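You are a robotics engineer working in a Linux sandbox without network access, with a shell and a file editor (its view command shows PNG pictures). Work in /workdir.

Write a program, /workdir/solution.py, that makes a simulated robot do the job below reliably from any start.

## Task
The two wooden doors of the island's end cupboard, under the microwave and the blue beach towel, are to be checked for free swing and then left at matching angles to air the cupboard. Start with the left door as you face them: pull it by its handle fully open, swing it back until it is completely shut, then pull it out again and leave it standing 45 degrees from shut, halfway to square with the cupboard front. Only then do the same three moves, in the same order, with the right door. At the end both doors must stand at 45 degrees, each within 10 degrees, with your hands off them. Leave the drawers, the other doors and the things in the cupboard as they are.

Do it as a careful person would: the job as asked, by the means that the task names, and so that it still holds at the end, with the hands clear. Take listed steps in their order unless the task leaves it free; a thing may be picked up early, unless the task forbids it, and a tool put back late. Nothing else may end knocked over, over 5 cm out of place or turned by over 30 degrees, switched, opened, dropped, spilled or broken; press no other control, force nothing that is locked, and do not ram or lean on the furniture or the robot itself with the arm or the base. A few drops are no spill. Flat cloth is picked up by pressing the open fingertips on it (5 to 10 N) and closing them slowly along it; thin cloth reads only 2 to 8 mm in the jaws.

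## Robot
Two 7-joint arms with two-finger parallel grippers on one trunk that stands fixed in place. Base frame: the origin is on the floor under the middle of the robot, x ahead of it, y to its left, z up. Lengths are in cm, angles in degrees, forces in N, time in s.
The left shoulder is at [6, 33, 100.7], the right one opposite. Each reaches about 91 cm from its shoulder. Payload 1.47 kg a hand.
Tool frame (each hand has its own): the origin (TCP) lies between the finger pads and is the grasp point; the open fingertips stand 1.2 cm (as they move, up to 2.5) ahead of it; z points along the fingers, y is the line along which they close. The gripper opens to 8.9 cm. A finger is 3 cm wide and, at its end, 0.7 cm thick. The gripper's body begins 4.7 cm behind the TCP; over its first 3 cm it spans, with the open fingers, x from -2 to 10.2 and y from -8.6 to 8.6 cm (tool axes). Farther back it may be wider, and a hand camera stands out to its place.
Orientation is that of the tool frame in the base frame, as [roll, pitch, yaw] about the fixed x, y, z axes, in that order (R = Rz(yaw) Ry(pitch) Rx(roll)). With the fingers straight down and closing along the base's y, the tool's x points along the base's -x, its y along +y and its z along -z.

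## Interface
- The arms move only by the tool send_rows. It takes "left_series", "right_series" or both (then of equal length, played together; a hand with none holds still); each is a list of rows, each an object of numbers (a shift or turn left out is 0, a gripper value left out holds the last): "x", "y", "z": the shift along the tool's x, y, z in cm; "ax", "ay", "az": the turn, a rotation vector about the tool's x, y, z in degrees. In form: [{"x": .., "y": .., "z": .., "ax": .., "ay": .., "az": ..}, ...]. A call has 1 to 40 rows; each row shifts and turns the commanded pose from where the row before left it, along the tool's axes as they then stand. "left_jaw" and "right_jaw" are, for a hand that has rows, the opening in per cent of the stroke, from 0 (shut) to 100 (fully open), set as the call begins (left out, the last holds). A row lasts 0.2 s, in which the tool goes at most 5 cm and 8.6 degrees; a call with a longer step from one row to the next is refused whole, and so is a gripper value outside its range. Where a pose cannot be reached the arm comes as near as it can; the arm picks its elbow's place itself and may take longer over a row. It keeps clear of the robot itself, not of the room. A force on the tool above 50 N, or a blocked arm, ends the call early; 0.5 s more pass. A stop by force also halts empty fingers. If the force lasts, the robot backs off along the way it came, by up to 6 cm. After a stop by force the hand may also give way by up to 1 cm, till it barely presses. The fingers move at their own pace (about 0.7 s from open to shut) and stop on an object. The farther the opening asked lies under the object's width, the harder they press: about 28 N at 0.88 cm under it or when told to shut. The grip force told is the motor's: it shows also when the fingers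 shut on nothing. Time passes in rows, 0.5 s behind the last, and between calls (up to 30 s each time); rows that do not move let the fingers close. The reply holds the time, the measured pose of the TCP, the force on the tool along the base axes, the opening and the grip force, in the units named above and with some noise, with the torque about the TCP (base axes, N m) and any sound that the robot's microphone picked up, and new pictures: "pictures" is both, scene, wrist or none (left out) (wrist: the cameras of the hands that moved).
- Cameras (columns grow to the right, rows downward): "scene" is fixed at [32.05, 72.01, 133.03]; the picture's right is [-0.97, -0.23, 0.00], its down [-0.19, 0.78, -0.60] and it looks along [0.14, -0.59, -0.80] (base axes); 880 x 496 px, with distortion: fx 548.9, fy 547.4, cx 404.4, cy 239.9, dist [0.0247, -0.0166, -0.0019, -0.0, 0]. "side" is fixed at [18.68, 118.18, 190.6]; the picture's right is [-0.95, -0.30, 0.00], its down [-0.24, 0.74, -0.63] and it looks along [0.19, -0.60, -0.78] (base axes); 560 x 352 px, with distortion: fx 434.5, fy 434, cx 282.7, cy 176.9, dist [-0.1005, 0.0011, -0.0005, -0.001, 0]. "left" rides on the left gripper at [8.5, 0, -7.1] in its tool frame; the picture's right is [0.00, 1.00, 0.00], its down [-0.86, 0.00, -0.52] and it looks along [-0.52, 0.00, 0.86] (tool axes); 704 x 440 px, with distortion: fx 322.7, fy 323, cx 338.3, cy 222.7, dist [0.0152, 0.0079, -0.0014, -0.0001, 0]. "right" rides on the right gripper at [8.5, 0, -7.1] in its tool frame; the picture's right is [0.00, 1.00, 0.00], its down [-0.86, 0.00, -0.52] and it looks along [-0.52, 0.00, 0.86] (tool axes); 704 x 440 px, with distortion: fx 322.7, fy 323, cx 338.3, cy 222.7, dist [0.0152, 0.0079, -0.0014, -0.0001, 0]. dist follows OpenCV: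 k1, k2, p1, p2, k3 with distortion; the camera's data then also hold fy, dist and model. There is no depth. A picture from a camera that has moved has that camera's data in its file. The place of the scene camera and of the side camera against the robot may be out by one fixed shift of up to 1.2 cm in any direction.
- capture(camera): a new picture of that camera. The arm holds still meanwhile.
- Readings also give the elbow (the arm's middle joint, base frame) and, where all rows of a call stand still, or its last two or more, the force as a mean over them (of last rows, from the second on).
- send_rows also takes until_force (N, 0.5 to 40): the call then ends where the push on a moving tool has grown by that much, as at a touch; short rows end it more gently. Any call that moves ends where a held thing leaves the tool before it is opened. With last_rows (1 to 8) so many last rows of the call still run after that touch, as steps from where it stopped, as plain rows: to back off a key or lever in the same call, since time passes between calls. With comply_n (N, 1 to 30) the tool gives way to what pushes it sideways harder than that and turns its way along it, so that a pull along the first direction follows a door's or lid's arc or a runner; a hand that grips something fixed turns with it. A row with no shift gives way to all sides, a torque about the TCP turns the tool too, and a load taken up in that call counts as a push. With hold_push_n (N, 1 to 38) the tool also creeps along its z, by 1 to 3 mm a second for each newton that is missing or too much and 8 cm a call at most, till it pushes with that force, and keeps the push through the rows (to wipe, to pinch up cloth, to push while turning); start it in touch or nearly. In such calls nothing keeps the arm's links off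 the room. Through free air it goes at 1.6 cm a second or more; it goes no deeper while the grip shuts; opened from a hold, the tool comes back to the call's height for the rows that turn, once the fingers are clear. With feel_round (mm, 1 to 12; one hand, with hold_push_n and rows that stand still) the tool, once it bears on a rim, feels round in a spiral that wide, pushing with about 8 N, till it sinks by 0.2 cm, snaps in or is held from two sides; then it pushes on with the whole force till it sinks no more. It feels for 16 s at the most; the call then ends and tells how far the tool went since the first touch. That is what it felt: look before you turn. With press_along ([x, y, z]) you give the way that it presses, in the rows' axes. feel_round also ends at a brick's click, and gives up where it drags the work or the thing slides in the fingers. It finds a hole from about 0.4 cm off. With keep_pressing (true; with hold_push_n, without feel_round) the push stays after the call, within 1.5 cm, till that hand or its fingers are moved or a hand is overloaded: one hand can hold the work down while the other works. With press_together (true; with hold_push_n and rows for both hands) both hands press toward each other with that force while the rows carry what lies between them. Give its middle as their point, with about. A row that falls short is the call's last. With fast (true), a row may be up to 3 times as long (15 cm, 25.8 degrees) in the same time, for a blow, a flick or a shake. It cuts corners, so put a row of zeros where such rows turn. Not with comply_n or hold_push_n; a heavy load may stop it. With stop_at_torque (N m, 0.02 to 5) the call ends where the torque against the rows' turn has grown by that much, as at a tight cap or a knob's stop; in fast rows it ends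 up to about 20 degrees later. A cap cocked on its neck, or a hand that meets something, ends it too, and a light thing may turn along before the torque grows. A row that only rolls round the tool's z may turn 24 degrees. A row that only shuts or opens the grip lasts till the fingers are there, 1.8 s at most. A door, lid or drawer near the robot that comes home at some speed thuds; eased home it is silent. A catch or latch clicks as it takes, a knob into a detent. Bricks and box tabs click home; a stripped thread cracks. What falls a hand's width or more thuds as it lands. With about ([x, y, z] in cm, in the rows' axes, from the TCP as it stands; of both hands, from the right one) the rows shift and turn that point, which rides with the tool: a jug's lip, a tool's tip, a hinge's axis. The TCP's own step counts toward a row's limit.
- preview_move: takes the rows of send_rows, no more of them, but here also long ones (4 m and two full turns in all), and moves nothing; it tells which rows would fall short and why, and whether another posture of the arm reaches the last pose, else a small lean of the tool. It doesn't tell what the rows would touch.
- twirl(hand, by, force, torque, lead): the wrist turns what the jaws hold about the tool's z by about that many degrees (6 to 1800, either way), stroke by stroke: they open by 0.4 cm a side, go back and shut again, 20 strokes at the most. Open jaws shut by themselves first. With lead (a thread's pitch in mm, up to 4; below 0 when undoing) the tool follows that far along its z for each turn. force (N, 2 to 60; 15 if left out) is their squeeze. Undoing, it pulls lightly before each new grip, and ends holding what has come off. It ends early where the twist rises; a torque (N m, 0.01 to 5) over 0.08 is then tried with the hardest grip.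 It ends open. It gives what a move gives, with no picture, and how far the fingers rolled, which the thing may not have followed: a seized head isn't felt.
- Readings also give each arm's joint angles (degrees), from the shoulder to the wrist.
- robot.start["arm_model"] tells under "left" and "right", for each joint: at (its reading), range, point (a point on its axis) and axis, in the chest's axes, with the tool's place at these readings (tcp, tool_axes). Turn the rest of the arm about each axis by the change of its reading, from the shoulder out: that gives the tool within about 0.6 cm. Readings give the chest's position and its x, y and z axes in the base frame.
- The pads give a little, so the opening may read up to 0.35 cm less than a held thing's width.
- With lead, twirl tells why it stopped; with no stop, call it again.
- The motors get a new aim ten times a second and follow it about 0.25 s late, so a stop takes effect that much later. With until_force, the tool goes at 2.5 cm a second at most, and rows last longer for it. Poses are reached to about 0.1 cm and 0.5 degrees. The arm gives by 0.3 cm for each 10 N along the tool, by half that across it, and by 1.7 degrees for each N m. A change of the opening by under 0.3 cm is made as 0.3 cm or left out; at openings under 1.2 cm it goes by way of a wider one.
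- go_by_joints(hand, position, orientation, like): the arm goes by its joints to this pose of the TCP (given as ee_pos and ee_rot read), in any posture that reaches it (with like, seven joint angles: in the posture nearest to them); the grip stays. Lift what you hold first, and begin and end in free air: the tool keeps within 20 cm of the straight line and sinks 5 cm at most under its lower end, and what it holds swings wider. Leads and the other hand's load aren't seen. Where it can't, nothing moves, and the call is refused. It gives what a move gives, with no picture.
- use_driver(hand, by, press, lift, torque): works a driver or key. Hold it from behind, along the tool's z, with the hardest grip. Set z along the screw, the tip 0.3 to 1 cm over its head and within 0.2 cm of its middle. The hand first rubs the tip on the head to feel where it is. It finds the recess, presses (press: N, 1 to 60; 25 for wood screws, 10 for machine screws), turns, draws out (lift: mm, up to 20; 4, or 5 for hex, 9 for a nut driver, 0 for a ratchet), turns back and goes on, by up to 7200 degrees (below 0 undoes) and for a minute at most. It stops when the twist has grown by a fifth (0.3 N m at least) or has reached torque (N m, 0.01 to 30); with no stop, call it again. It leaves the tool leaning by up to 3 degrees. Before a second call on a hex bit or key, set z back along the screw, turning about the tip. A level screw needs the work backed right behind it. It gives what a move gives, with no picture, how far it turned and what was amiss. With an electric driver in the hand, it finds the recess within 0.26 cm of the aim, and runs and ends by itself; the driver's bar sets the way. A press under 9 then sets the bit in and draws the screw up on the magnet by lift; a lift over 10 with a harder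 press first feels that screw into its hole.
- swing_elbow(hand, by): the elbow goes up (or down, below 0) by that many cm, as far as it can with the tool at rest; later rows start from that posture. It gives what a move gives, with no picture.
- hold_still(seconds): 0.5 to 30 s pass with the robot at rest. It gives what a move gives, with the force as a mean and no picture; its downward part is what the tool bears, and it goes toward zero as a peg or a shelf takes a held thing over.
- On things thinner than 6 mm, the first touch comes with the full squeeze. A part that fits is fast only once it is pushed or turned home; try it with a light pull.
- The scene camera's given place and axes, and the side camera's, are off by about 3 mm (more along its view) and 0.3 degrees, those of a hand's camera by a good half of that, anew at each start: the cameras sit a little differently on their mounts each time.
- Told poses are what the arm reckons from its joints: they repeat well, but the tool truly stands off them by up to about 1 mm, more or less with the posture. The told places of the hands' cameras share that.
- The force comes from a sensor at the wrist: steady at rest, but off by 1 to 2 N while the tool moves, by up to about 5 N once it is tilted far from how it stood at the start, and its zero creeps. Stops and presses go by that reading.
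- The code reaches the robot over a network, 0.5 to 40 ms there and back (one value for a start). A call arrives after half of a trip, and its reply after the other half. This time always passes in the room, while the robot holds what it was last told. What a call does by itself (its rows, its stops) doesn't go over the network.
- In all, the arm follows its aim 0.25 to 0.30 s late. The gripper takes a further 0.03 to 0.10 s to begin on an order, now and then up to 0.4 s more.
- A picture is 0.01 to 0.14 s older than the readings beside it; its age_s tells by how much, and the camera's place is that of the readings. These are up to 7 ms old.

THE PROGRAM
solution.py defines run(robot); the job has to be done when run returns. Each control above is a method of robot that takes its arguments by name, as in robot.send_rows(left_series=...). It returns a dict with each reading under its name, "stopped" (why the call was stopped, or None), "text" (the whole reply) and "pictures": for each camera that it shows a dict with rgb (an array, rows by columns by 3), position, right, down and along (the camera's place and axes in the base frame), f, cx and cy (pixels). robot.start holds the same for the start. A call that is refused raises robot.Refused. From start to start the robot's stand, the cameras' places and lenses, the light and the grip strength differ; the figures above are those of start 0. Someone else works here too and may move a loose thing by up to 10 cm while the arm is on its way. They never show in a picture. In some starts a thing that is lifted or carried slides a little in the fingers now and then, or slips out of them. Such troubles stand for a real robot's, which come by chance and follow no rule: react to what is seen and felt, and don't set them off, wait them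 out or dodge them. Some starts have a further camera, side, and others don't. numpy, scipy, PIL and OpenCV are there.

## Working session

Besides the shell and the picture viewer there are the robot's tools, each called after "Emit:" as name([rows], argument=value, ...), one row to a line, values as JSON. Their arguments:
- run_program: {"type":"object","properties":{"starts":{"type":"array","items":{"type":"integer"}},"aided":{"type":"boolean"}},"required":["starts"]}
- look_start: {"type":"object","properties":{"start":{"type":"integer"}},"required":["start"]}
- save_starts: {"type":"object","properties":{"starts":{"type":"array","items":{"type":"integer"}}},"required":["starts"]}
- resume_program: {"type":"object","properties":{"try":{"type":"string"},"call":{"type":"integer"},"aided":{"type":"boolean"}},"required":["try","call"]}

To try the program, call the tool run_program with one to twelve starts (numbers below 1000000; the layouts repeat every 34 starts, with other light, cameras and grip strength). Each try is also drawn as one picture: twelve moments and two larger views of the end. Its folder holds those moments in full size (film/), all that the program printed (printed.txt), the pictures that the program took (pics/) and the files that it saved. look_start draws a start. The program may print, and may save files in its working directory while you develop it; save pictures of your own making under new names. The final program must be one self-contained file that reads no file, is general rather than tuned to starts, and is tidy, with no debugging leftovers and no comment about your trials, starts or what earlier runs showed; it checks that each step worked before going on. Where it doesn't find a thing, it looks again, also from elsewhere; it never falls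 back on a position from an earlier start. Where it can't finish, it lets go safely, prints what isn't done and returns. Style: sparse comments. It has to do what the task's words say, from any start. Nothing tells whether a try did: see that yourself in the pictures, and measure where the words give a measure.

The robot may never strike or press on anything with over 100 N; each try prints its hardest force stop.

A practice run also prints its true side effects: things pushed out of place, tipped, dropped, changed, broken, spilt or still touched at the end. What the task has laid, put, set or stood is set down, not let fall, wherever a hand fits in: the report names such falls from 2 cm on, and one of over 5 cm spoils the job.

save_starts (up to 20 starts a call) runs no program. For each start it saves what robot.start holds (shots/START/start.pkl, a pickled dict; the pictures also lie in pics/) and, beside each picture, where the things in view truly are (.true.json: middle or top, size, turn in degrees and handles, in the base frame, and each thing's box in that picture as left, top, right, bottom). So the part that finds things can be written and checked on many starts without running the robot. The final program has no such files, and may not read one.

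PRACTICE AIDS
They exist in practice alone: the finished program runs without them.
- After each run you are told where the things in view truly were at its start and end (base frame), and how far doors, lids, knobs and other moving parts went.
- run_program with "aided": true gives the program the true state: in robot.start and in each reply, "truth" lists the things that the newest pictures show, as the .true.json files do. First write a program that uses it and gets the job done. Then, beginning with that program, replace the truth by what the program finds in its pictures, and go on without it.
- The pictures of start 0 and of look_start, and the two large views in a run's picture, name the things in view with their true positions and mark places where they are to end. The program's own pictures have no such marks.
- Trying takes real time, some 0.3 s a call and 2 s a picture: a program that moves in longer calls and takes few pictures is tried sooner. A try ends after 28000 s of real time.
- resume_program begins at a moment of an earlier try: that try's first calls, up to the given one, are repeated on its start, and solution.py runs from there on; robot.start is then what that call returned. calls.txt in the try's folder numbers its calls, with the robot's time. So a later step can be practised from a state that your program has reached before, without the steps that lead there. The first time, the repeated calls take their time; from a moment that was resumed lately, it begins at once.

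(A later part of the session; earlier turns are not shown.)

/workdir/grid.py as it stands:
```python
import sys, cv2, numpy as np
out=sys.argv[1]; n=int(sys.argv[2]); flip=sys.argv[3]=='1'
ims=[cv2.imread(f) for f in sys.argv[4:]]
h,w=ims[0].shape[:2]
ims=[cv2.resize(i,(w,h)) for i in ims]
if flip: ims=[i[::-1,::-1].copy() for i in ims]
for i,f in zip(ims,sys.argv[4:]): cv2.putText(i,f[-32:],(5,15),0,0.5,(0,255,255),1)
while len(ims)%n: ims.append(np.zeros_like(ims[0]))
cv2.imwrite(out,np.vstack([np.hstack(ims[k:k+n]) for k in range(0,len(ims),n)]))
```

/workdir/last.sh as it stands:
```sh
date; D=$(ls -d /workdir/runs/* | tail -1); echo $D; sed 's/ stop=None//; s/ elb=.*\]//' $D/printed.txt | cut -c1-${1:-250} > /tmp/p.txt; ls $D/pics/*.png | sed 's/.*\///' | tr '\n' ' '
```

View /workdir/view/a.png

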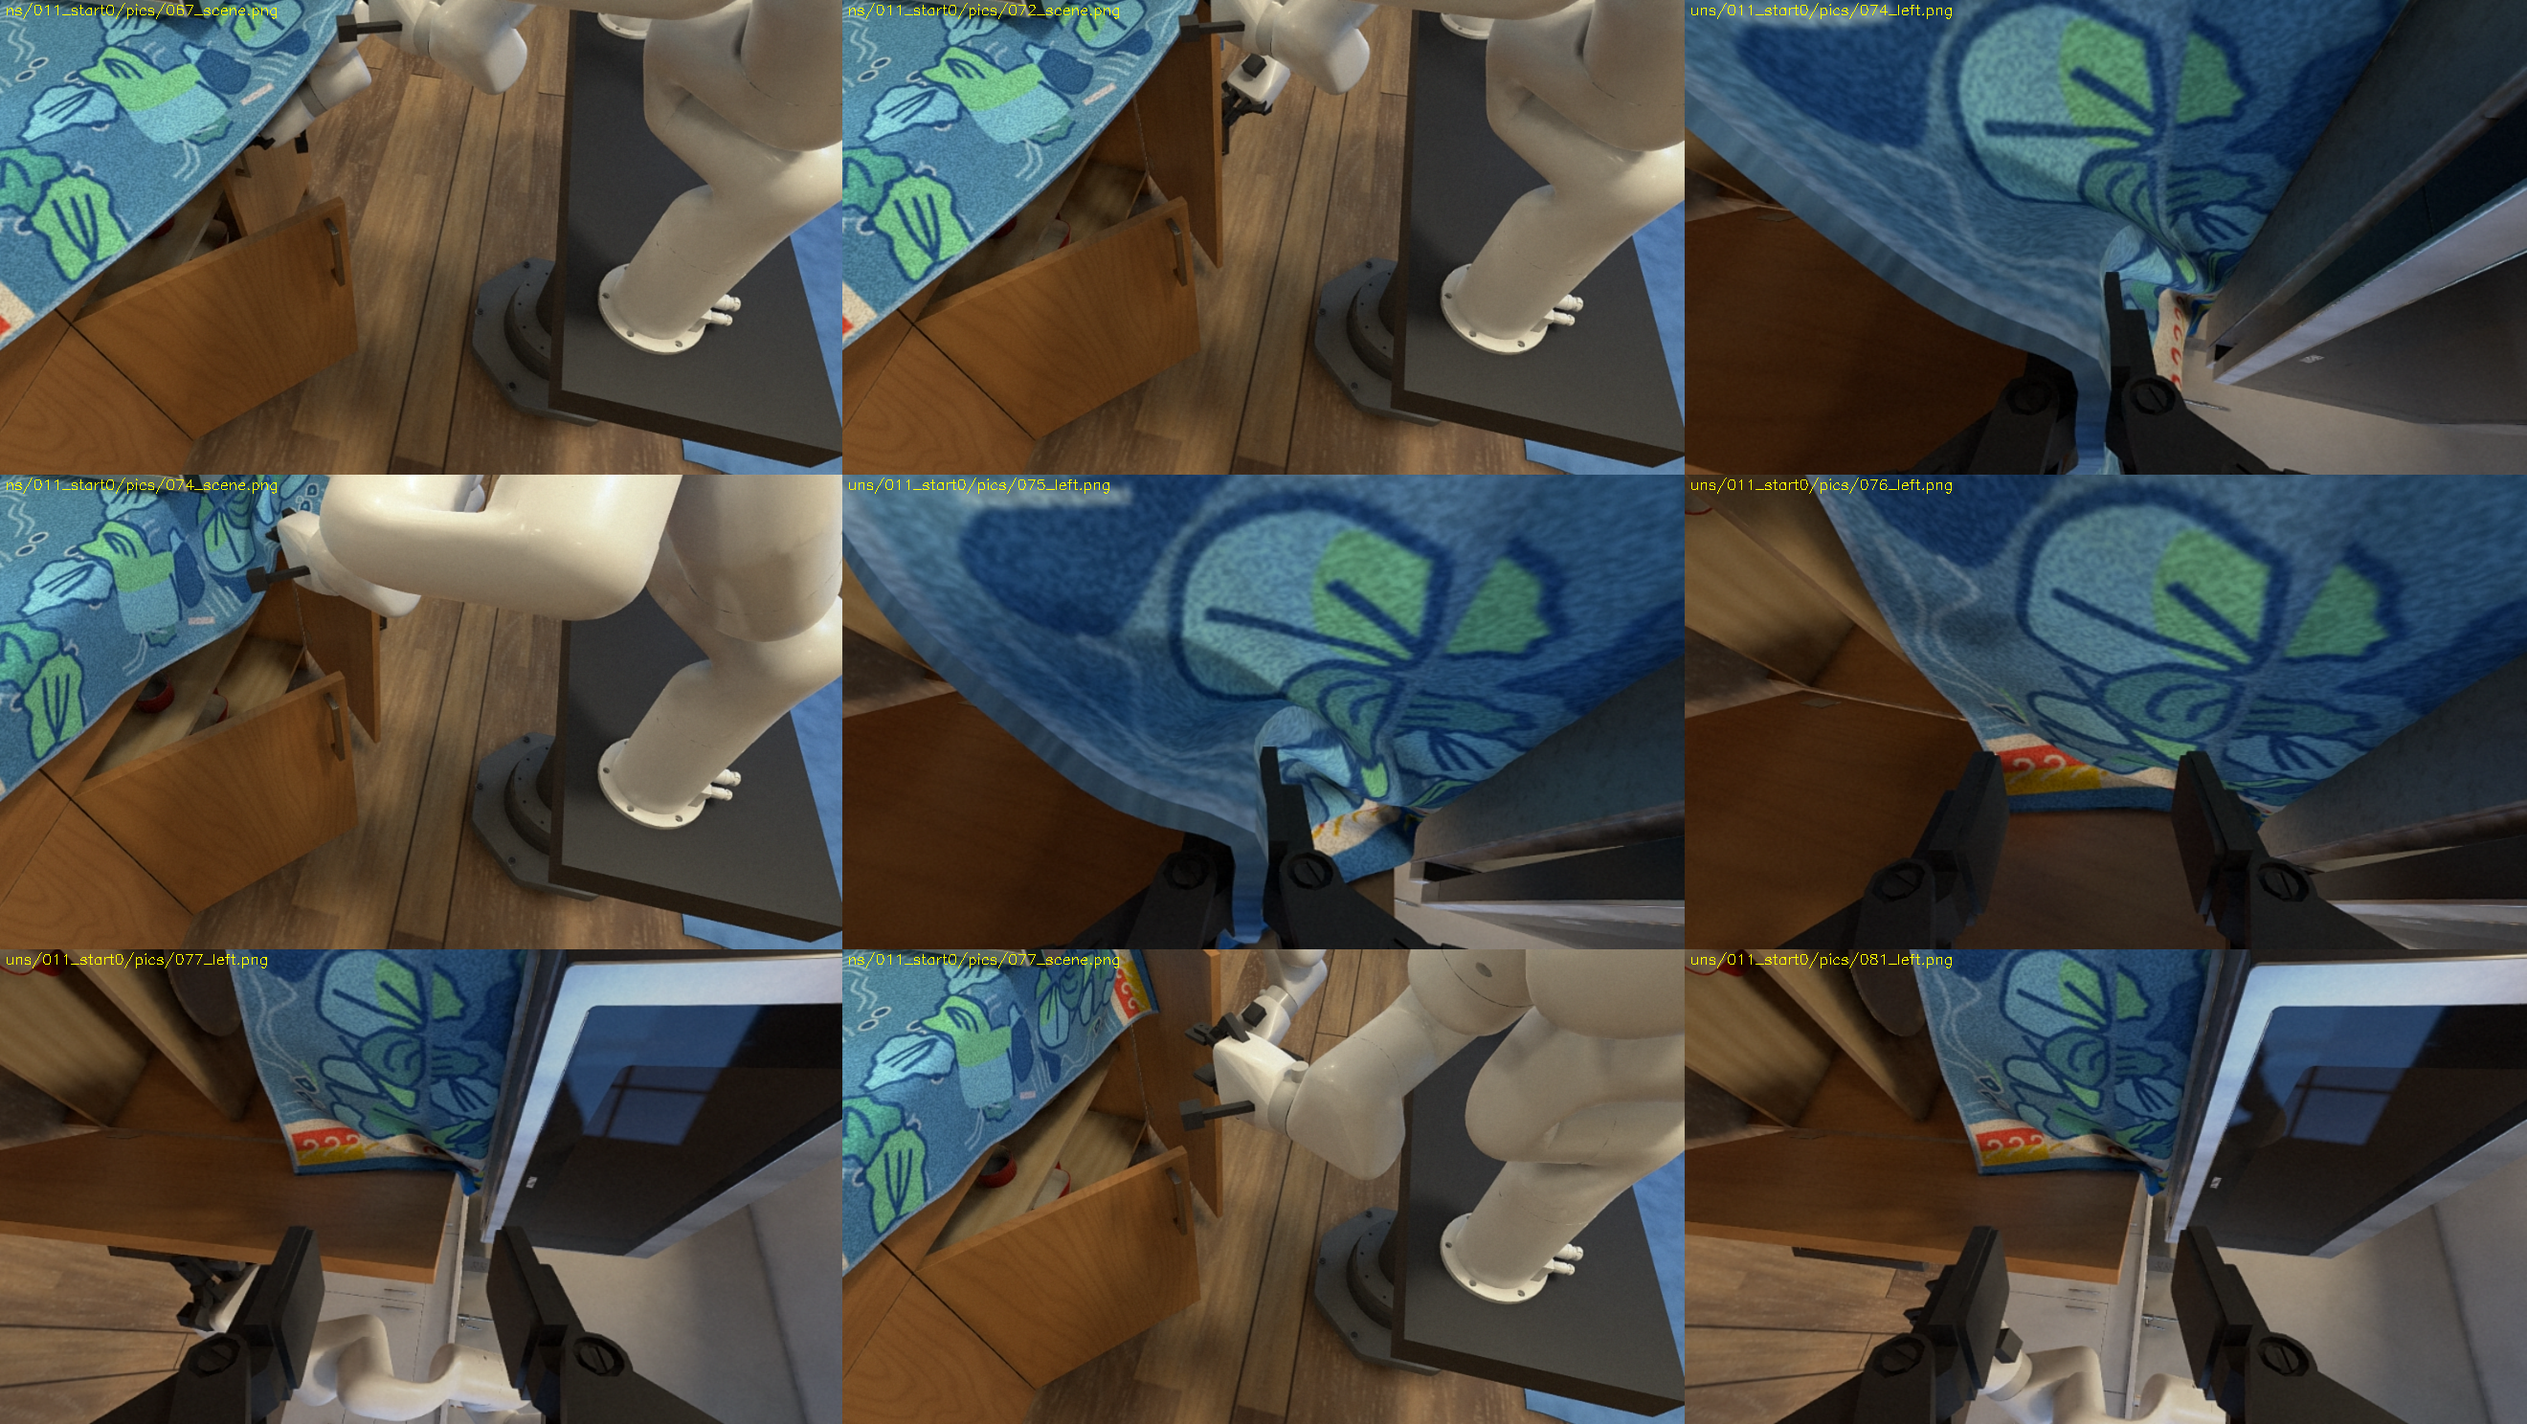

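```bash
cd /workdir && chmod +x last.sh; ./last.sh; head -12 /tmp/p.txt; for r in 005 006; do echo == $r; sed 's/ stop=None//; s/ elb=.*\]//' runs/${r}_start0/printed.txt | cut -c1-200 | head -60; done; P=runs/004_start0/pics; python grid.py view/a.png 3 1 $P/001_left.png $P/002_right.png $P/003_left.png $P/004_left.png $P/006_right.png $P/007_right.png
```

```text
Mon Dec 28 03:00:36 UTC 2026
/workdir/runs/011_start0
067_scene.png 072_scene.png 074_left.png 074_scene.png 075_left.png 076_left.png 077_left.png 077_scene.png 081_left.png       T [('rd left door', 45.8), ('d right door', 0.0), ('crowave door', 3.3), ('beach towel', ([91.3, 10.2, 90.5], [[75.1, 65.8, 85.4], [65.4, -4.5, 76.8]]))]
th=0.6 right t=88.2 p=[75.88, 3.16, 60.32] r=[179.8, 65.2, -149.4] F=[3.2, 3.8, -0.1] T=[0.04, -0.03, 0.02] gap=1.6 gf=27.9 q=[10.8, 96.1, 35.4, 40.5, 165.2, 14.3, -27.3]
      T [('rd left door', 45.8), ('d right door', 0.8), ('crowave door', 3.3), ('beach towel', ([91.2, 10.2, 90.5], [[75.1, 65.8, 85.4], [64.9, -4.9, 76.6]]))]
th=1.2 right t=89.2 p=[75.47, 3.11, 60.31] r=[179.9, 65.3, -149.3] F=[1.3, 4.4, 0.0] T=[0.05, -0.07, 0.05] gap=1.6 gf=28.0 q=[9.6, 94.7, 35.3, 44.0, 165.8, 16.1, -28.1]
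      T [('rd left door', 45.8), ('d right door', 1.4), ('crowave door', 3.3), ('beach towel', ([91.2, 10.2, 90.5], [[75.1, 65.8, 85.4], [64.5, -5.1, 76.4]]))]
th=3 right t=90.1 p=[74.15, 2.94, 60.33] r=[-179.5, 64.7, -147.7] F=[0.6, 5.8, -0.1] T=[0.05, -0.13, 0.0] gap=1.6 gf=27.6 q=[7.1, 91.3, 34.9, 52.2, 166.6, 19.0, -29.6]
      T [('rd left door', 45.8), ('d right door', 3.4), ('crowave door', 3.3), ('beach towel', ([91.2, 10.2, 90.5], [[75.1, 65.8, 85.4], [63.5, -5.7, 75.9]]))]
th=45 right t=93.5 p=[50.36, -10.67, 60.34] r=[179.3, 65.1, -122.9] F=[-4.1, 2.8, -1.0] T=[-0.01, -0.21, -0.14] gap=1.41 gf=28.0 q=[-30.4, 70.3, 34.7, 118.8, 120.8, 36.8, -21.8]
      T [('rd left door', 45.8), ('d right door', 45.3), ('crowave door', 3.3), ('beach towel', ([91.0, 10.1, 90.5], [[75.1, 65.8, 85.4], [52.2, -13.1, 73.4]]))]
 left t=95.1 p=[56.0, 7.0, 90.0] r=[95.0, -0.1, 54.8] F=[0.3, -0.3, -0.3] T=[0.01, -0.05, -0.1] gap=0.32 gf=27.6 q=[-42.8, 31.2, 62.9, 141.4, 162.6, 54.6, -109.8]
      T [('rd left door', 45.8), ('d right door', 45.3), ('crowave door', 3.3), ('beach towel', ([91.8, 10.6, 90.0], [[75.5, 66.2, 85.6], [52.4, -10.4, 76.7]]))]
 left t=96.8 p=[62.0, 8.97, 84.02] r=[105.1, 0.2, 55.1] F=[0.1, -0.1, 0.3] T=[-0.02, -0.01, -0.12] gap=0.29 gf=27.8 q=[-34.0, 41.3, 52.1, 125.5, 160.2, 39.1, -111.8]
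== 005
 right t=4.2 p=[37.94, -55.01, 78.08] r=[179.9, 0.1, -180.0] F=[0.2, 0.1, -0.2] T=[-0.01, 0.02, 0.0] gap=8.87 gf=0.0 q=[-116.6, 36.3, 78.8, 141.8, -54.8, 45.1, -175.5]
      | right joints allow a turn about the tool's z of: [360.0, 0.0]
go left t=8.6 p=[66.03, 17.27, 65.86] r=[-179.7, 65.1, 150.2] F=[-0.1, 0.3, 0.2] T=[0.01, 0.03, -0.06] gap=8.87 gf=0.0 q=[-18.8, 59.8, 27.3, 107.9, 151.8, 40.0, -14.9]
jaw left t=9.7 p=[66.03, 17.28, 65.86] r=[-179.7, 65.1, 150.2] F=[0.0, 0.3, 0.3] T=[0.02, 0.05, -0.05] gap=4.05 gf=0.1 q=[-18.8, 59.8, 27.3, 107.9, 151.8, 40.0, -14.9]
      | left joints allow a turn about the tool's z of: [230.0, -270.0]
 left t=11.2 p=[73.77, 12.69, 61.7] r=[179.9, 64.9, 149.8] F=[-0.4, 1.0, -0.5] T=[-0.05, -0.05, -0.1] gap=4.05 gf=0.0 q=[-7.5, 75.0, 25.4, 80.1, 151.1, 30.3, -10.7]
      | left joints allow a turn about the tool's z of: [230.0, -270.0]
 left t=13.9 p=[76.3, 11.36, 60.42] r=[179.6, 64.7, 149.6] F=[-1.8, 0.1, -0.9] T=[0.0, 0.08, -0.07] gap=4.01 gf=0.1 q=[-3.3, 81.1, 25.0, 68.0, 149.0, 25.5, -7.2]
      | left joints allow a turn about the tool's z of: [230.0, -270.0]
jaw left t=15.1 p=[76.53, 11.34, 60.74] r=[180.0, 65.0, 150.3] F=[-1.4, -0.5, 3.3] T=[-0.02, 0.01, 0.02] gap=1.6 gf=28.3 q=[-3.3, 81.0, 25.1, 67.8, 149.3, 25.5, -7.2]
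      | left joints allow a turn about the tool's z of: [230.0, -270.0]
th=2 left t=16.5 p=[75.26, 11.46, 60.72] r=[179.2, 65.6, 148.4] F=[2.2, -0.1, 5.3] T=[-0.05, 0.01, -0.08] gap=1.6 gf=27.9 q=[-4.9, 79.2, 25.2, 72.7, 148.6, 28.5, -8.3]
      | left joints allow a turn about the tool's z of: [230.0, -270.0]
th=5 left t=17.8 p=[73.15, 11.79, 60.72] r=[179.5, 65.3, 146.3] F=[0.6, 0.0, 9.6] T=[-0.01, -0.14, 0.12] gap=1.6 gf=27.9 q=[-7.2, 76.7, 25.6, 79.1, 146.0, 30.6, -8.4]
      | left joints allow a turn about the tool's z of: [230.0, -270.0]
th=10 left t=19.2 p=[69.83, 12.52, 60.7] r=[179.6, 65.6, 143.4] F=[0.4, 1.0, 14.5] T=[-0.02, -0.1, -0.01] gap=1.56 gf=27.8 q=[-10.9, 73.4, 25.9, 88.3, 142.2, 34.9, -9.1]
      | left joints allow a turn about the tool's z of: [230.0, -280.0]
th=20 left t=20.5 p=[63.5, 14.87, 60.63] r=[-179.8, 64.7, 137.6] F=[0.4, 1.8, 17.5] T=[0.0, -0.16, 0.0] gap=1.52 gf=28.2 q=[-18.5, 68.5, 26.6, 102.4, 132.9, 38.7, -9.6]
      | left joints allow a turn about the tool's z of: [230.0, -280.0]
th=30 left t=21.9 p=[57.72, 18.25, 60.5] r=[179.7, 65.2, 131.1] F=[0.9, 2.2, 21.1] T=[0.0, -0.18, 0.09] gap=1.48 gf=27.4 q=[-24.7, 64.8, 24.2, 112.9, 121.6, 44.0, -8.6]
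      | left joints allow a turn about the tool's z of: [230.0, -290.0]
th=40 left t=23.3 p=[52.59, 22.62, 60.38] r=[-179.8, 64.8, 125.3] F=[1.7, 2.3, 21.9] T=[0.0, -0.19, 0.13] gap=1.44 gf=28.0 q=[-30.0, 61.5, 19.8, 119.7, 107.9, 48.1, -5.4]
      | left joints allow a turn about the tool's z of: [180.0, -180.0]
th=50 left t=24.7 p=[48.24, 27.89, 60.31] r=[179.7, 64.8, 118.7] F=[2.7, 2.7, 18.4] T=[-0.01, -0.24, 0.15] gap=1.37 gf=28.2 q=[-34.2, 59.1, 13.5, 122.5, 92.8, 53.3, -1.8]
      | left joints allow a turn about the tool's z of: [170.0, -170.0]
th=60 left t=26.0 p=[45.0, 33.66, 60.26] r=[-179.4, 65.2, 113.9] F=[3.8, 2.6, 16.8] T=[-0.01, -0.27, 0.2] gap=1.27 gf=27.6 q=[-37.4, 58.7, 6.6, 120.6, 78.3, 59.8, 2.5]
      | left joints allow a turn about the tool's z of: [270.0, -170.0]
th=70 left t=27.4 p=[42.77, 39.9, 60.26] r=[179.7, 64.4, 107.4] F=[6.7, 3.2, 11.5] T=[-0.02, -0.3, 0.27] gap=1.2 gf=27.9 q=[-39.7, 59.6, 0.4, 114.7, 65.8, 66.4, 5.8]
      | left joints allow a turn about the tool's z of: [260.0, -170.0]
th=80 left t=28.8 p=[41.69, 46.26, 60.25] r=[-179.4, 65.2, 101.4] F=[10.7, 0.6, 2.2] T=[0.01, -0.17, -0.18] gap=1.2 gf=27.7 q=[-42.2, 64.2, -4.2, 102.1, 53.9, 76.1, 10.0]
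      | left joints allow a turn about the tool's z of: [250.0, -170.0]
th=90 left t=30.3 p=[41.68, 52.99, 60.24] r=[-179.4, 65.1, 96.1] F=[11.9, -1.6, 0.4] T=[-0.03, -0.06, -0.23] gap=1.27 gf=27.6 q=[-45.4, 71.0, -6.7, 85.1, 45.7, 86.1, 13.9]
      | left joints allow a turn about the tool's z of: [240.0, -170.0]
th=96 left t=31.6 p=[42.22, 56.9, 60.25] r=[179.5, 65.0, 91.6] F=[14.7, -3.8, 0.2] T=[-0.07, -0.05, -0.36] gap=1.31 gf=27.9 q=[-47.7, 77.2, -7.1, 71.1, 41.7, 93.3, 16.3]
      | left joints allow a turn about the tool's z of: [240.0, -170.0]
th=80 left t=33.4 p=[41.63, 46.97, 60.23] r=[-179.4, 64.8, 102.8] F=[12.4, 0.8, -0.2] T=[0.04, -0.15, -0.18] gap=1.23 gf=27.7 q=[-43.4, 63.8, -3.8, 102.4, 54.0, 75.4, 10.3]
      | left joints allow a turn about the tool's z of: [250.0, -170.0]
th=60 left t=35.1 p=[44.75, 34.18, 60.26] r=[179.8, 64.3, 114.1] F=[7.9, 5.2, -2.1] T=[0.24, -0.23, 0.38] gap=1.23 gf=28.1 q=[-38.7, 58.0, 7.3, 121.7, 78.6, 58.3, 1.8]
      | left joints allow a turn about the tool's z of: [180.0, -170.0]
th=45 left t=36.9 p=[50.18, 25.27, 60.3] r=[179.7, 64.5, 122.5] F=[6.8, 7.6, -4.8] T=[0.28, -0.2, 0.38] gap=1.41 gf=27.8 q=[-33.3, 60.1, 17.7, 122.3, 101.2, 49.7, -4.6]
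      | left joints allow a turn about the tool's z of: [170.0, -180.0]
jaw left t=38.6 p=[50.16, 25.3, 60.31] r=[179.5, 64.6, 122.4] F=[0.0, 0.3, 0.0] T=[-0.01, 0.02, -0.05] gap=4.05 gf=0.1 q=[-33.4, 60.2, 17.7, 122.3, 101.4, 49.7, -4.9]
      | left joints allow a turn about the tool's z of: [170.0, -180.0]
 left t=40.0 p=[46.67, 29.59, 63.65] r=[-177.1, 65.8, 123.4] F=[-0.2, 0.4, 0.1] T=[0.0, 0.01, -0.03] gap=4.05 gf=0.1 q=[-38.5, 52.7, 13.9, 128.9, 90.8, 54.8, 0.3]
      | left joints allow a turn about the tool's z of: [170.0, -170.0]
 left t=41.9 p=[46.68, 44.62, 75.59] r=[-177.0, 65.7, 123.6] F=[-0.3, 0.2, 0.1] T=[0.02, 0.01, -0.01] gap=4.05 gf=0.0 q=[-47.2, 34.2, 3.8, 126.6, 67.9, 69.7, 21.9]
      | left joints allow a turn about the tool's z of: [200.0, -150.0]
go right t=47.1 p=[65.99, -2.88, 65.88] r=[-179.5, 65.1, -149.4] F=[-0.2, -0.1, -0.1] T=[0.01, -0.03, 0.0] gap=8.87 gf=0.1 q=[-8.6, 68.3, 35.2, 98.1, 172.0, 38.7, -33.2]
jaw right t=48.3 p=[66.0, -2.88, 65.91] r=[-179.5, 65.1, -149.3] F=[0.0, -0.1, 0.0] T=[0.0, -0.01, 0.02] gap=4.05 gf=0.0 q=[-8.6, 68.2, 35.2, 98.1, 172.0, 38.6, -33.2]
      | right joints allow a turn about the tool's z of: [270.0, -200.0]
 right t=49.9 p=[73.86, 1.67, 61.61] r=[179.2, 64.8, -151.0] F=[0.1, -0.1, -0.1] T=[0.0, -0.01, 0.02] gap=4.05 gf=0.0 q=[4.7, 86.2, 33.1, 60.7, 171.0, 23.1, -30.6]
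      | right joints allow a turn about the tool's z of: [270.0, -200.0]
 right t=51.7 p=[76.25, 3.13, 60.43] r=[-179.7, 65.1, -149.7] F=[-2.1, -0.3, 0.5] T=[0.01, -0.06, -0.01] gap=4.05 gf=0.0 q=[12.4, 96.7, 33.5, 37.6, 167.1, 13.4, -26.6]
      | right joints allow a turn about the tool's z of: [250.0, -210.0]
jaw right t=52.9 p=[76.36, 3.19, 60.44] r=[-179.6, 65.1, -149.7] F=[0.1, 1.2, 0.5] T=[-0.03, -0.05, -0.01] gap=1.6 gf=27.5 q=[12.9, 97.2, 33.5, 36.4, 166.9, 12.9, -26.3]
      | right joints allow a turn about the tool's z of: [250.0, -210.0]
th=2 right t=54.3 p=[74.96, 3.05, 60.44] r=[-179.8, 65.2, -148.6] F=[1.4, 3.3, -0.2] T=[0.0, -0.17, 0.04] gap=1.6 gf=27.4 q=[8.8, 92.5, 34.0, 48.3, 166.2, 18.0, -27.6]
      | right joints allow a turn about the tool's z of: [260.0, -220.0]
th=5 right t=55.6 p=[73.0, 2.71, 60.44] r=[179.7, 65.1, -147.1] F=[0.2, 4.0, 0.9] T=[0.03, 0.01, -0.12] gap=1.6 gf=27.9 q=[4.9, 88.7, 34.8, 58.6, 163.8, 21.9, -27.6]
      | right joints allow a turn about the tool's z of: [270.0, -220.0]
== 006
      T [('rd left door', 45.8), ('d right door', 0.0)]
jaw left t=42.7 p=[46.71, 44.62, 75.6] r=[-177.1, 65.7, 123.4] F=[-0.3, 0.5, 0.2] T=[0.0, 0.02, -0.03] gap=4.05 gf=0.1 q=[-47.2, 34.3, 3.8, 126.5, 67.9, 69.7, 21.8]
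      T [('rd left door', 45.8), ('d right door', 0.0)]
go right t=48.0 p=[66.02, -2.84, 65.95] r=[-179.9, 64.8, -150.0] F=[-0.1, -0.1, -0.1] T=[0.0, -0.02, 0.01] gap=8.87 gf=0.0 q=[-8.8, 68.3, 35.6, 98.0, 172.6, 38.3, -33.8]
      T [('rd left door', 45.8), ('d right door', 0.0), ('beach towel', [94.3, 10.2, 87.8]), ('crowave door', 3.3)]
jaw right t=49.1 p=[66.02, -2.83, 65.96] r=[-179.9, 64.8, -149.9] F=[-0.2, -0.1, 0.0] T=[0.0, -0.02, 0.0] gap=4.05 gf=0.1 q=[-8.8, 68.3, 35.6, 98.0, 172.6, 38.3, -33.8]
      T [('rd left door', 45.8), ('d right door', 0.0), ('beach towel', [94.3, 10.2, 87.8]), ('crowave door', 3.3)]
 right t=50.5 p=[73.93, 1.64, 61.63] r=[-179.9, 65.0, -150.0] F=[0.2, 0.0, -0.1] T=[-0.01, 0.0, 0.01] gap=4.05 gf=0.1 q=[4.5, 86.4, 33.4, 60.5, 170.6, 23.1, -31.0]
      T [('rd left door', 45.8), ('d right door', 0.0), ('beach towel', [94.3, 10.2, 87.8])]
 right t=52.2 p=[76.23, 3.16, 60.41] r=[179.9, 65.0, -150.1] F=[-0.2, -0.1, -0.2] T=[0.0, -0.04, 0.0] gap=4.05 gf=0.1 q=[12.4, 96.9, 34.0, 37.3, 166.9, 13.0, -26.7]
      T [('rd left door', 45.8), ('d right door', -0.0), ('beach towel', [94.3, 10.2, 87.8])]
jaw right t=53.4 p=[76.24, 3.13, 60.39] r=[180.0, 64.9, -150.1] F=[0.0, -1.0, 0.1] T=[-0.04, -0.03, 0.03] gap=1.6 gf=28.2 q=[12.4, 96.9, 33.8, 37.3, 167.2, 13.1, -26.9]
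      T [('rd left door', 45.8), ('d right door', 0.0), ('beach towel', [94.3, 10.2, 87.8])]
th=10 right t=55.6 p=[69.73, 1.92, 60.39] r=[-179.4, 65.5, -143.3] F=[0.8, 0.4, 0.0] T=[-0.04, -0.1, 0.02] gap=1.6 gf=28.2 q=[-1.1, 84.9, 36.8, 72.0, 160.4, 27.4, -30.0]
      T [('rd left door', 45.8), ('d right door', 9.9), ('beach towel', [93.8, 10.2, 87.9])]
th=20 right t=57.8 p=[63.54, -0.41, 60.41] r=[179.5, 65.1, -137.6] F=[-0.6, 2.1, -0.1] T=[0.02, -0.13, -0.01] gap=1.56 gf=28.2 q=[-9.8, 79.3, 37.6, 90.0, 150.9, 31.9, -28.3]
      T [('rd left door', 45.8), ('d right door', 19.9), ('beach towel', [92.8, 10.2, 88.6])]
th=30 right t=60.0 p=[57.8, -3.77, 60.42] r=[179.9, 65.0, -131.4] F=[-1.7, 2.5, 0.1] T=[-0.07, -0.09, -0.16] gap=1.52 gf=27.2 q=[-18.3, 75.5, 37.7, 104.0, 141.7, 34.9, -28.2]
      T [('rd left door', 45.8), ('d right door', 29.8)]
th=40 right t=62.1 p=[52.72, -8.06, 60.43] r=[-179.9, 65.1, -125.1] F=[-1.4, 2.0, 0.1] T=[0.02, -0.07, -0.04] gap=1.44 gf=27.6 q=[-27.0, 72.5, 36.7, 114.3, 128.5, 35.6, -25.3]
      T [('rd left door', 45.8), ('d right door', 39.8)]
th=50 right t=64.3 p=[48.47, -13.19, 60.43] r=[-179.9, 64.7, -119.3] F=[-2.9, 1.7, 1.0] T=[0.03, -0.06, -0.1] gap=1.37 gf=28.4 q=[-35.1, 69.0, 34.4, 122.1, 113.3, 35.6, -19.8]
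      T [('rd left door', 45.8), ('d right door', 49.9)]
th=60 right t=66.5 p=[45.21, -18.96, 60.43] r=[179.7, 65.1, -113.3] F=[-5.0, 1.4, 3.9] T=[0.06, -0.02, -0.21] gap=1.31 gf=28.1 q=[-40.4, 64.7, 29.0, 126.4, 94.0, 39.1, -9.7]
      T [('rd left door', 45.8), ('d right door', 59.8)]
th=96 right t=70.3 p=[42.43, -42.67, 60.41] r=[179.3, 65.2, -92.1] F=[-6.0, 0.0, 4.0] T=[0.19, -0.05, 0.5] gap=1.31 gf=27.8 q=[-44.7, 64.4, 4.8, 101.3, 42.9, 72.1, 14.6]
      T [('rd left door', 45.8), ('d right door', 95.9)]
stop right t=72.6 p=[43.09, -45.37, 60.41] r=[179.3, 65.6, -88.8] F=[1.0, 0.9, -0.2] T=[0.11, -0.03, 0.3] gap=1.31 gf=28.1 q=[-44.9, 67.8, 3.6, 92.9, 38.9, 78.0, 16.5] stop=stopped in row 7 (right han
      | stopped in row 7 (right hand): the force on the tool changed by as much as was asked; the commanded pose now lies on the row's line, as far along as the tool got
      T [('rd left door', 45.8), ('d right door', 99.9)]
th=50 right t=76.4 p=[48.52, -13.13, 60.38] r=[179.3, 64.7, -120.8] F=[-4.1, 1.3, 3.6] T=[0.02, -0.13, -0.34] gap=1.37 gf=27.8 q=[-35.0, 69.2, 34.3, 122.1, 114.5, 36.0, -20.2]
      T [('rd left door', 45.8), ('d right door', 49.6)]
th=20 right t=79.0 p=[63.28, -0.53, 60.39] r=[-179.7, 64.4, -136.8] F=[-9.2, -3.9, 6.3] T=[-0.11, 0.18, -0.22] gap=1.56 gf=27.2 q=[-9.9, 78.9, 37.6, 90.5, 151.7, 31.5, -29.3]
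      T [('rd left door', 45.8), ('d right door', 20.3), ('beach towel', [94.5, 10.0, 88.3])]
th=10 right t=80.2 p=[69.53, 1.84, 60.39] r=[179.7, 64.8, -144.0] F=[-13.3, -6.0, 6.6] T=[-0.16, 0.24, -0.18] gap=1.6 gf=28.0 q=[-1.1, 84.6, 36.7, 72.1, 160.8, 26.5, -29.9]
      T [('rd left door', 45.8), ('d right door', 10.2), ('beach towel', [94.8, 10.0, 88.4])]
th=6 right t=81.3 p=[72.21, 2.53, 60.37] r=[179.8, 65.0, -146.4] F=[-17.6, -6.6, 8.6] T=[-0.15, 0.2, -0.12] gap=1.6 gf=28.1 q=[3.3, 87.9, 35.7, 61.9, 163.6, 23.0, -29.1]
      T [('rd left door', 45.8), ('d right door', 6.2), ('beach towel', [94.9, 10.0, 88.6])]
th=4 right t=82.3 p=[73.53, 2.79, 60.33] r=[179.8, 64.8, -147.6] F=[-20.6, -7.6, 9.0] T=[-0.17, 0.29, -0.11] gap=1.6 gf=27.7 q=[5.9, 90.0, 35.0, 55.5, 165.0, 20.3, -28.6]
      T [('rd left door', 45.8), ('d right door', 4.2), ('beach towel', [95.1, 10.0, 88.7])]
th=3 right t=83.3 p=[74.33, 2.97, 60.29] r=[180.0, 64.7, -148.1] F=[-21.1, -7.2, 7.9] T=[-0.15, 0.33, -0.1] gap=1.6 gf=27.6 q=[7.8, 91.8, 34.5, 50.6, 165.9, 18.3, -28.2]
      T [('rd left door', 45.8), ('d right door', 3.2), ('beach towel', [95.1, 10.0, 88.7])]
th=2 right t=84.3 p=[74.74, 3.16, 60.14] r=[179.9, 65.1, -148.6] F=[-22.7, -4.8, 7.2] T=[-0.1, 0.34, -0.09] gap=1.6 gf=27.1 q=[8.8, 93.2, 34.7, 47.7, 165.5, 17.7, -27.6]
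      T [('rd left door', 45.8), ('d right door', 3.0), ('beach towel', [95.1, 10.0, 88.8])]
th=1 right t=85.5 p=[74.83, 3.23, 60.16] r=[-179.7, 64.9, -148.8] F=[-13.3, -8.0, 9.4] T=[-0.07, -0.12, -0.01] gap=1.6 gf=28.0 q=[9.3, 93.1, 34.0, 47.4, 167.7, 17.8, -28.8] stop=stopped in row 2 (righ
      | stops so far: 1, the hardest at 55 N
      | stopped in row 2 (right hand): the force on the tool passed its limit at 55 N (the readings are from after the stop); the commanded pose is now the measured one
      T [('rd left door', 45.8), ('d right door', 3.0), ('beach towel', [95.1, 10.0, 88.8])]
jaw right t=87.1 p=[74.69, 3.25, 60.06] r=[-179.7, 64.8, -148.7] F=[-2.3, 0.5, -1.1] T=[0.01, 0.02, 0.03] gap=4.05 gf=0.0 q=[9.2, 92.9, 33.9, 48.0, 167.9, 18.1, -28.9]
      | stops so far: 1, the hardest at 55 N
      T [('rd left door', 45.8), ('d right door', 3.0), ('beach towel', [95.1, 10.0, 88.8])]
jaw right t=90.8 p=[74.76, 3.22, 60.27] r=[-179.4, 65.1, -148.5] F=[-3.5, 0.4, 1.3] T=[-0.12, -0.11, -0.04] gap=1.6 gf=28.0 q=[9.0, 92.6, 33.9, 48.4, 167.9, 18.4, -29.0]
      | stops so far: 1, the hardest at 55 N
      T [('rd left door', 45.8), ('d right door', 3.1), ('beach towel', [95.1, 10.0, 88.8])]
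th=10 right t=93.6 p=[70.55, 2.34, 60.28] r=[179.5, 65.7, -144.7] F=[9.1, 10.2, -1.0] T=[0.09, -0.34, -0.1] gap=1.56 gf=28.0 q=[0.8, 85.9, 36.1, 68.5, 160.0, 26.1, -27.8]
      | stops so far: 1, the hardest at 55 N
      T [('rd left door', 45.8), ('d right door', 9.5), ('beach towel', [94.7, 10.0, 88.7])]
th=45 right t=96.4 p=[49.86, -11.19, 60.34] r=[179.3, 63.9, -122.6] F=[-3.2, 1.7, -1.9] T=[-0.01, -0.12, -0.11] gap=1.37 gf=27.7 q=[-31.4, 69.8, 35.2, 119.7, 121.1, 35.3, -22.5]
      | stops so far: 1, the hardest at 55 N
      T [('rd left door', 45.8), ('d right door', 47.0)]
```

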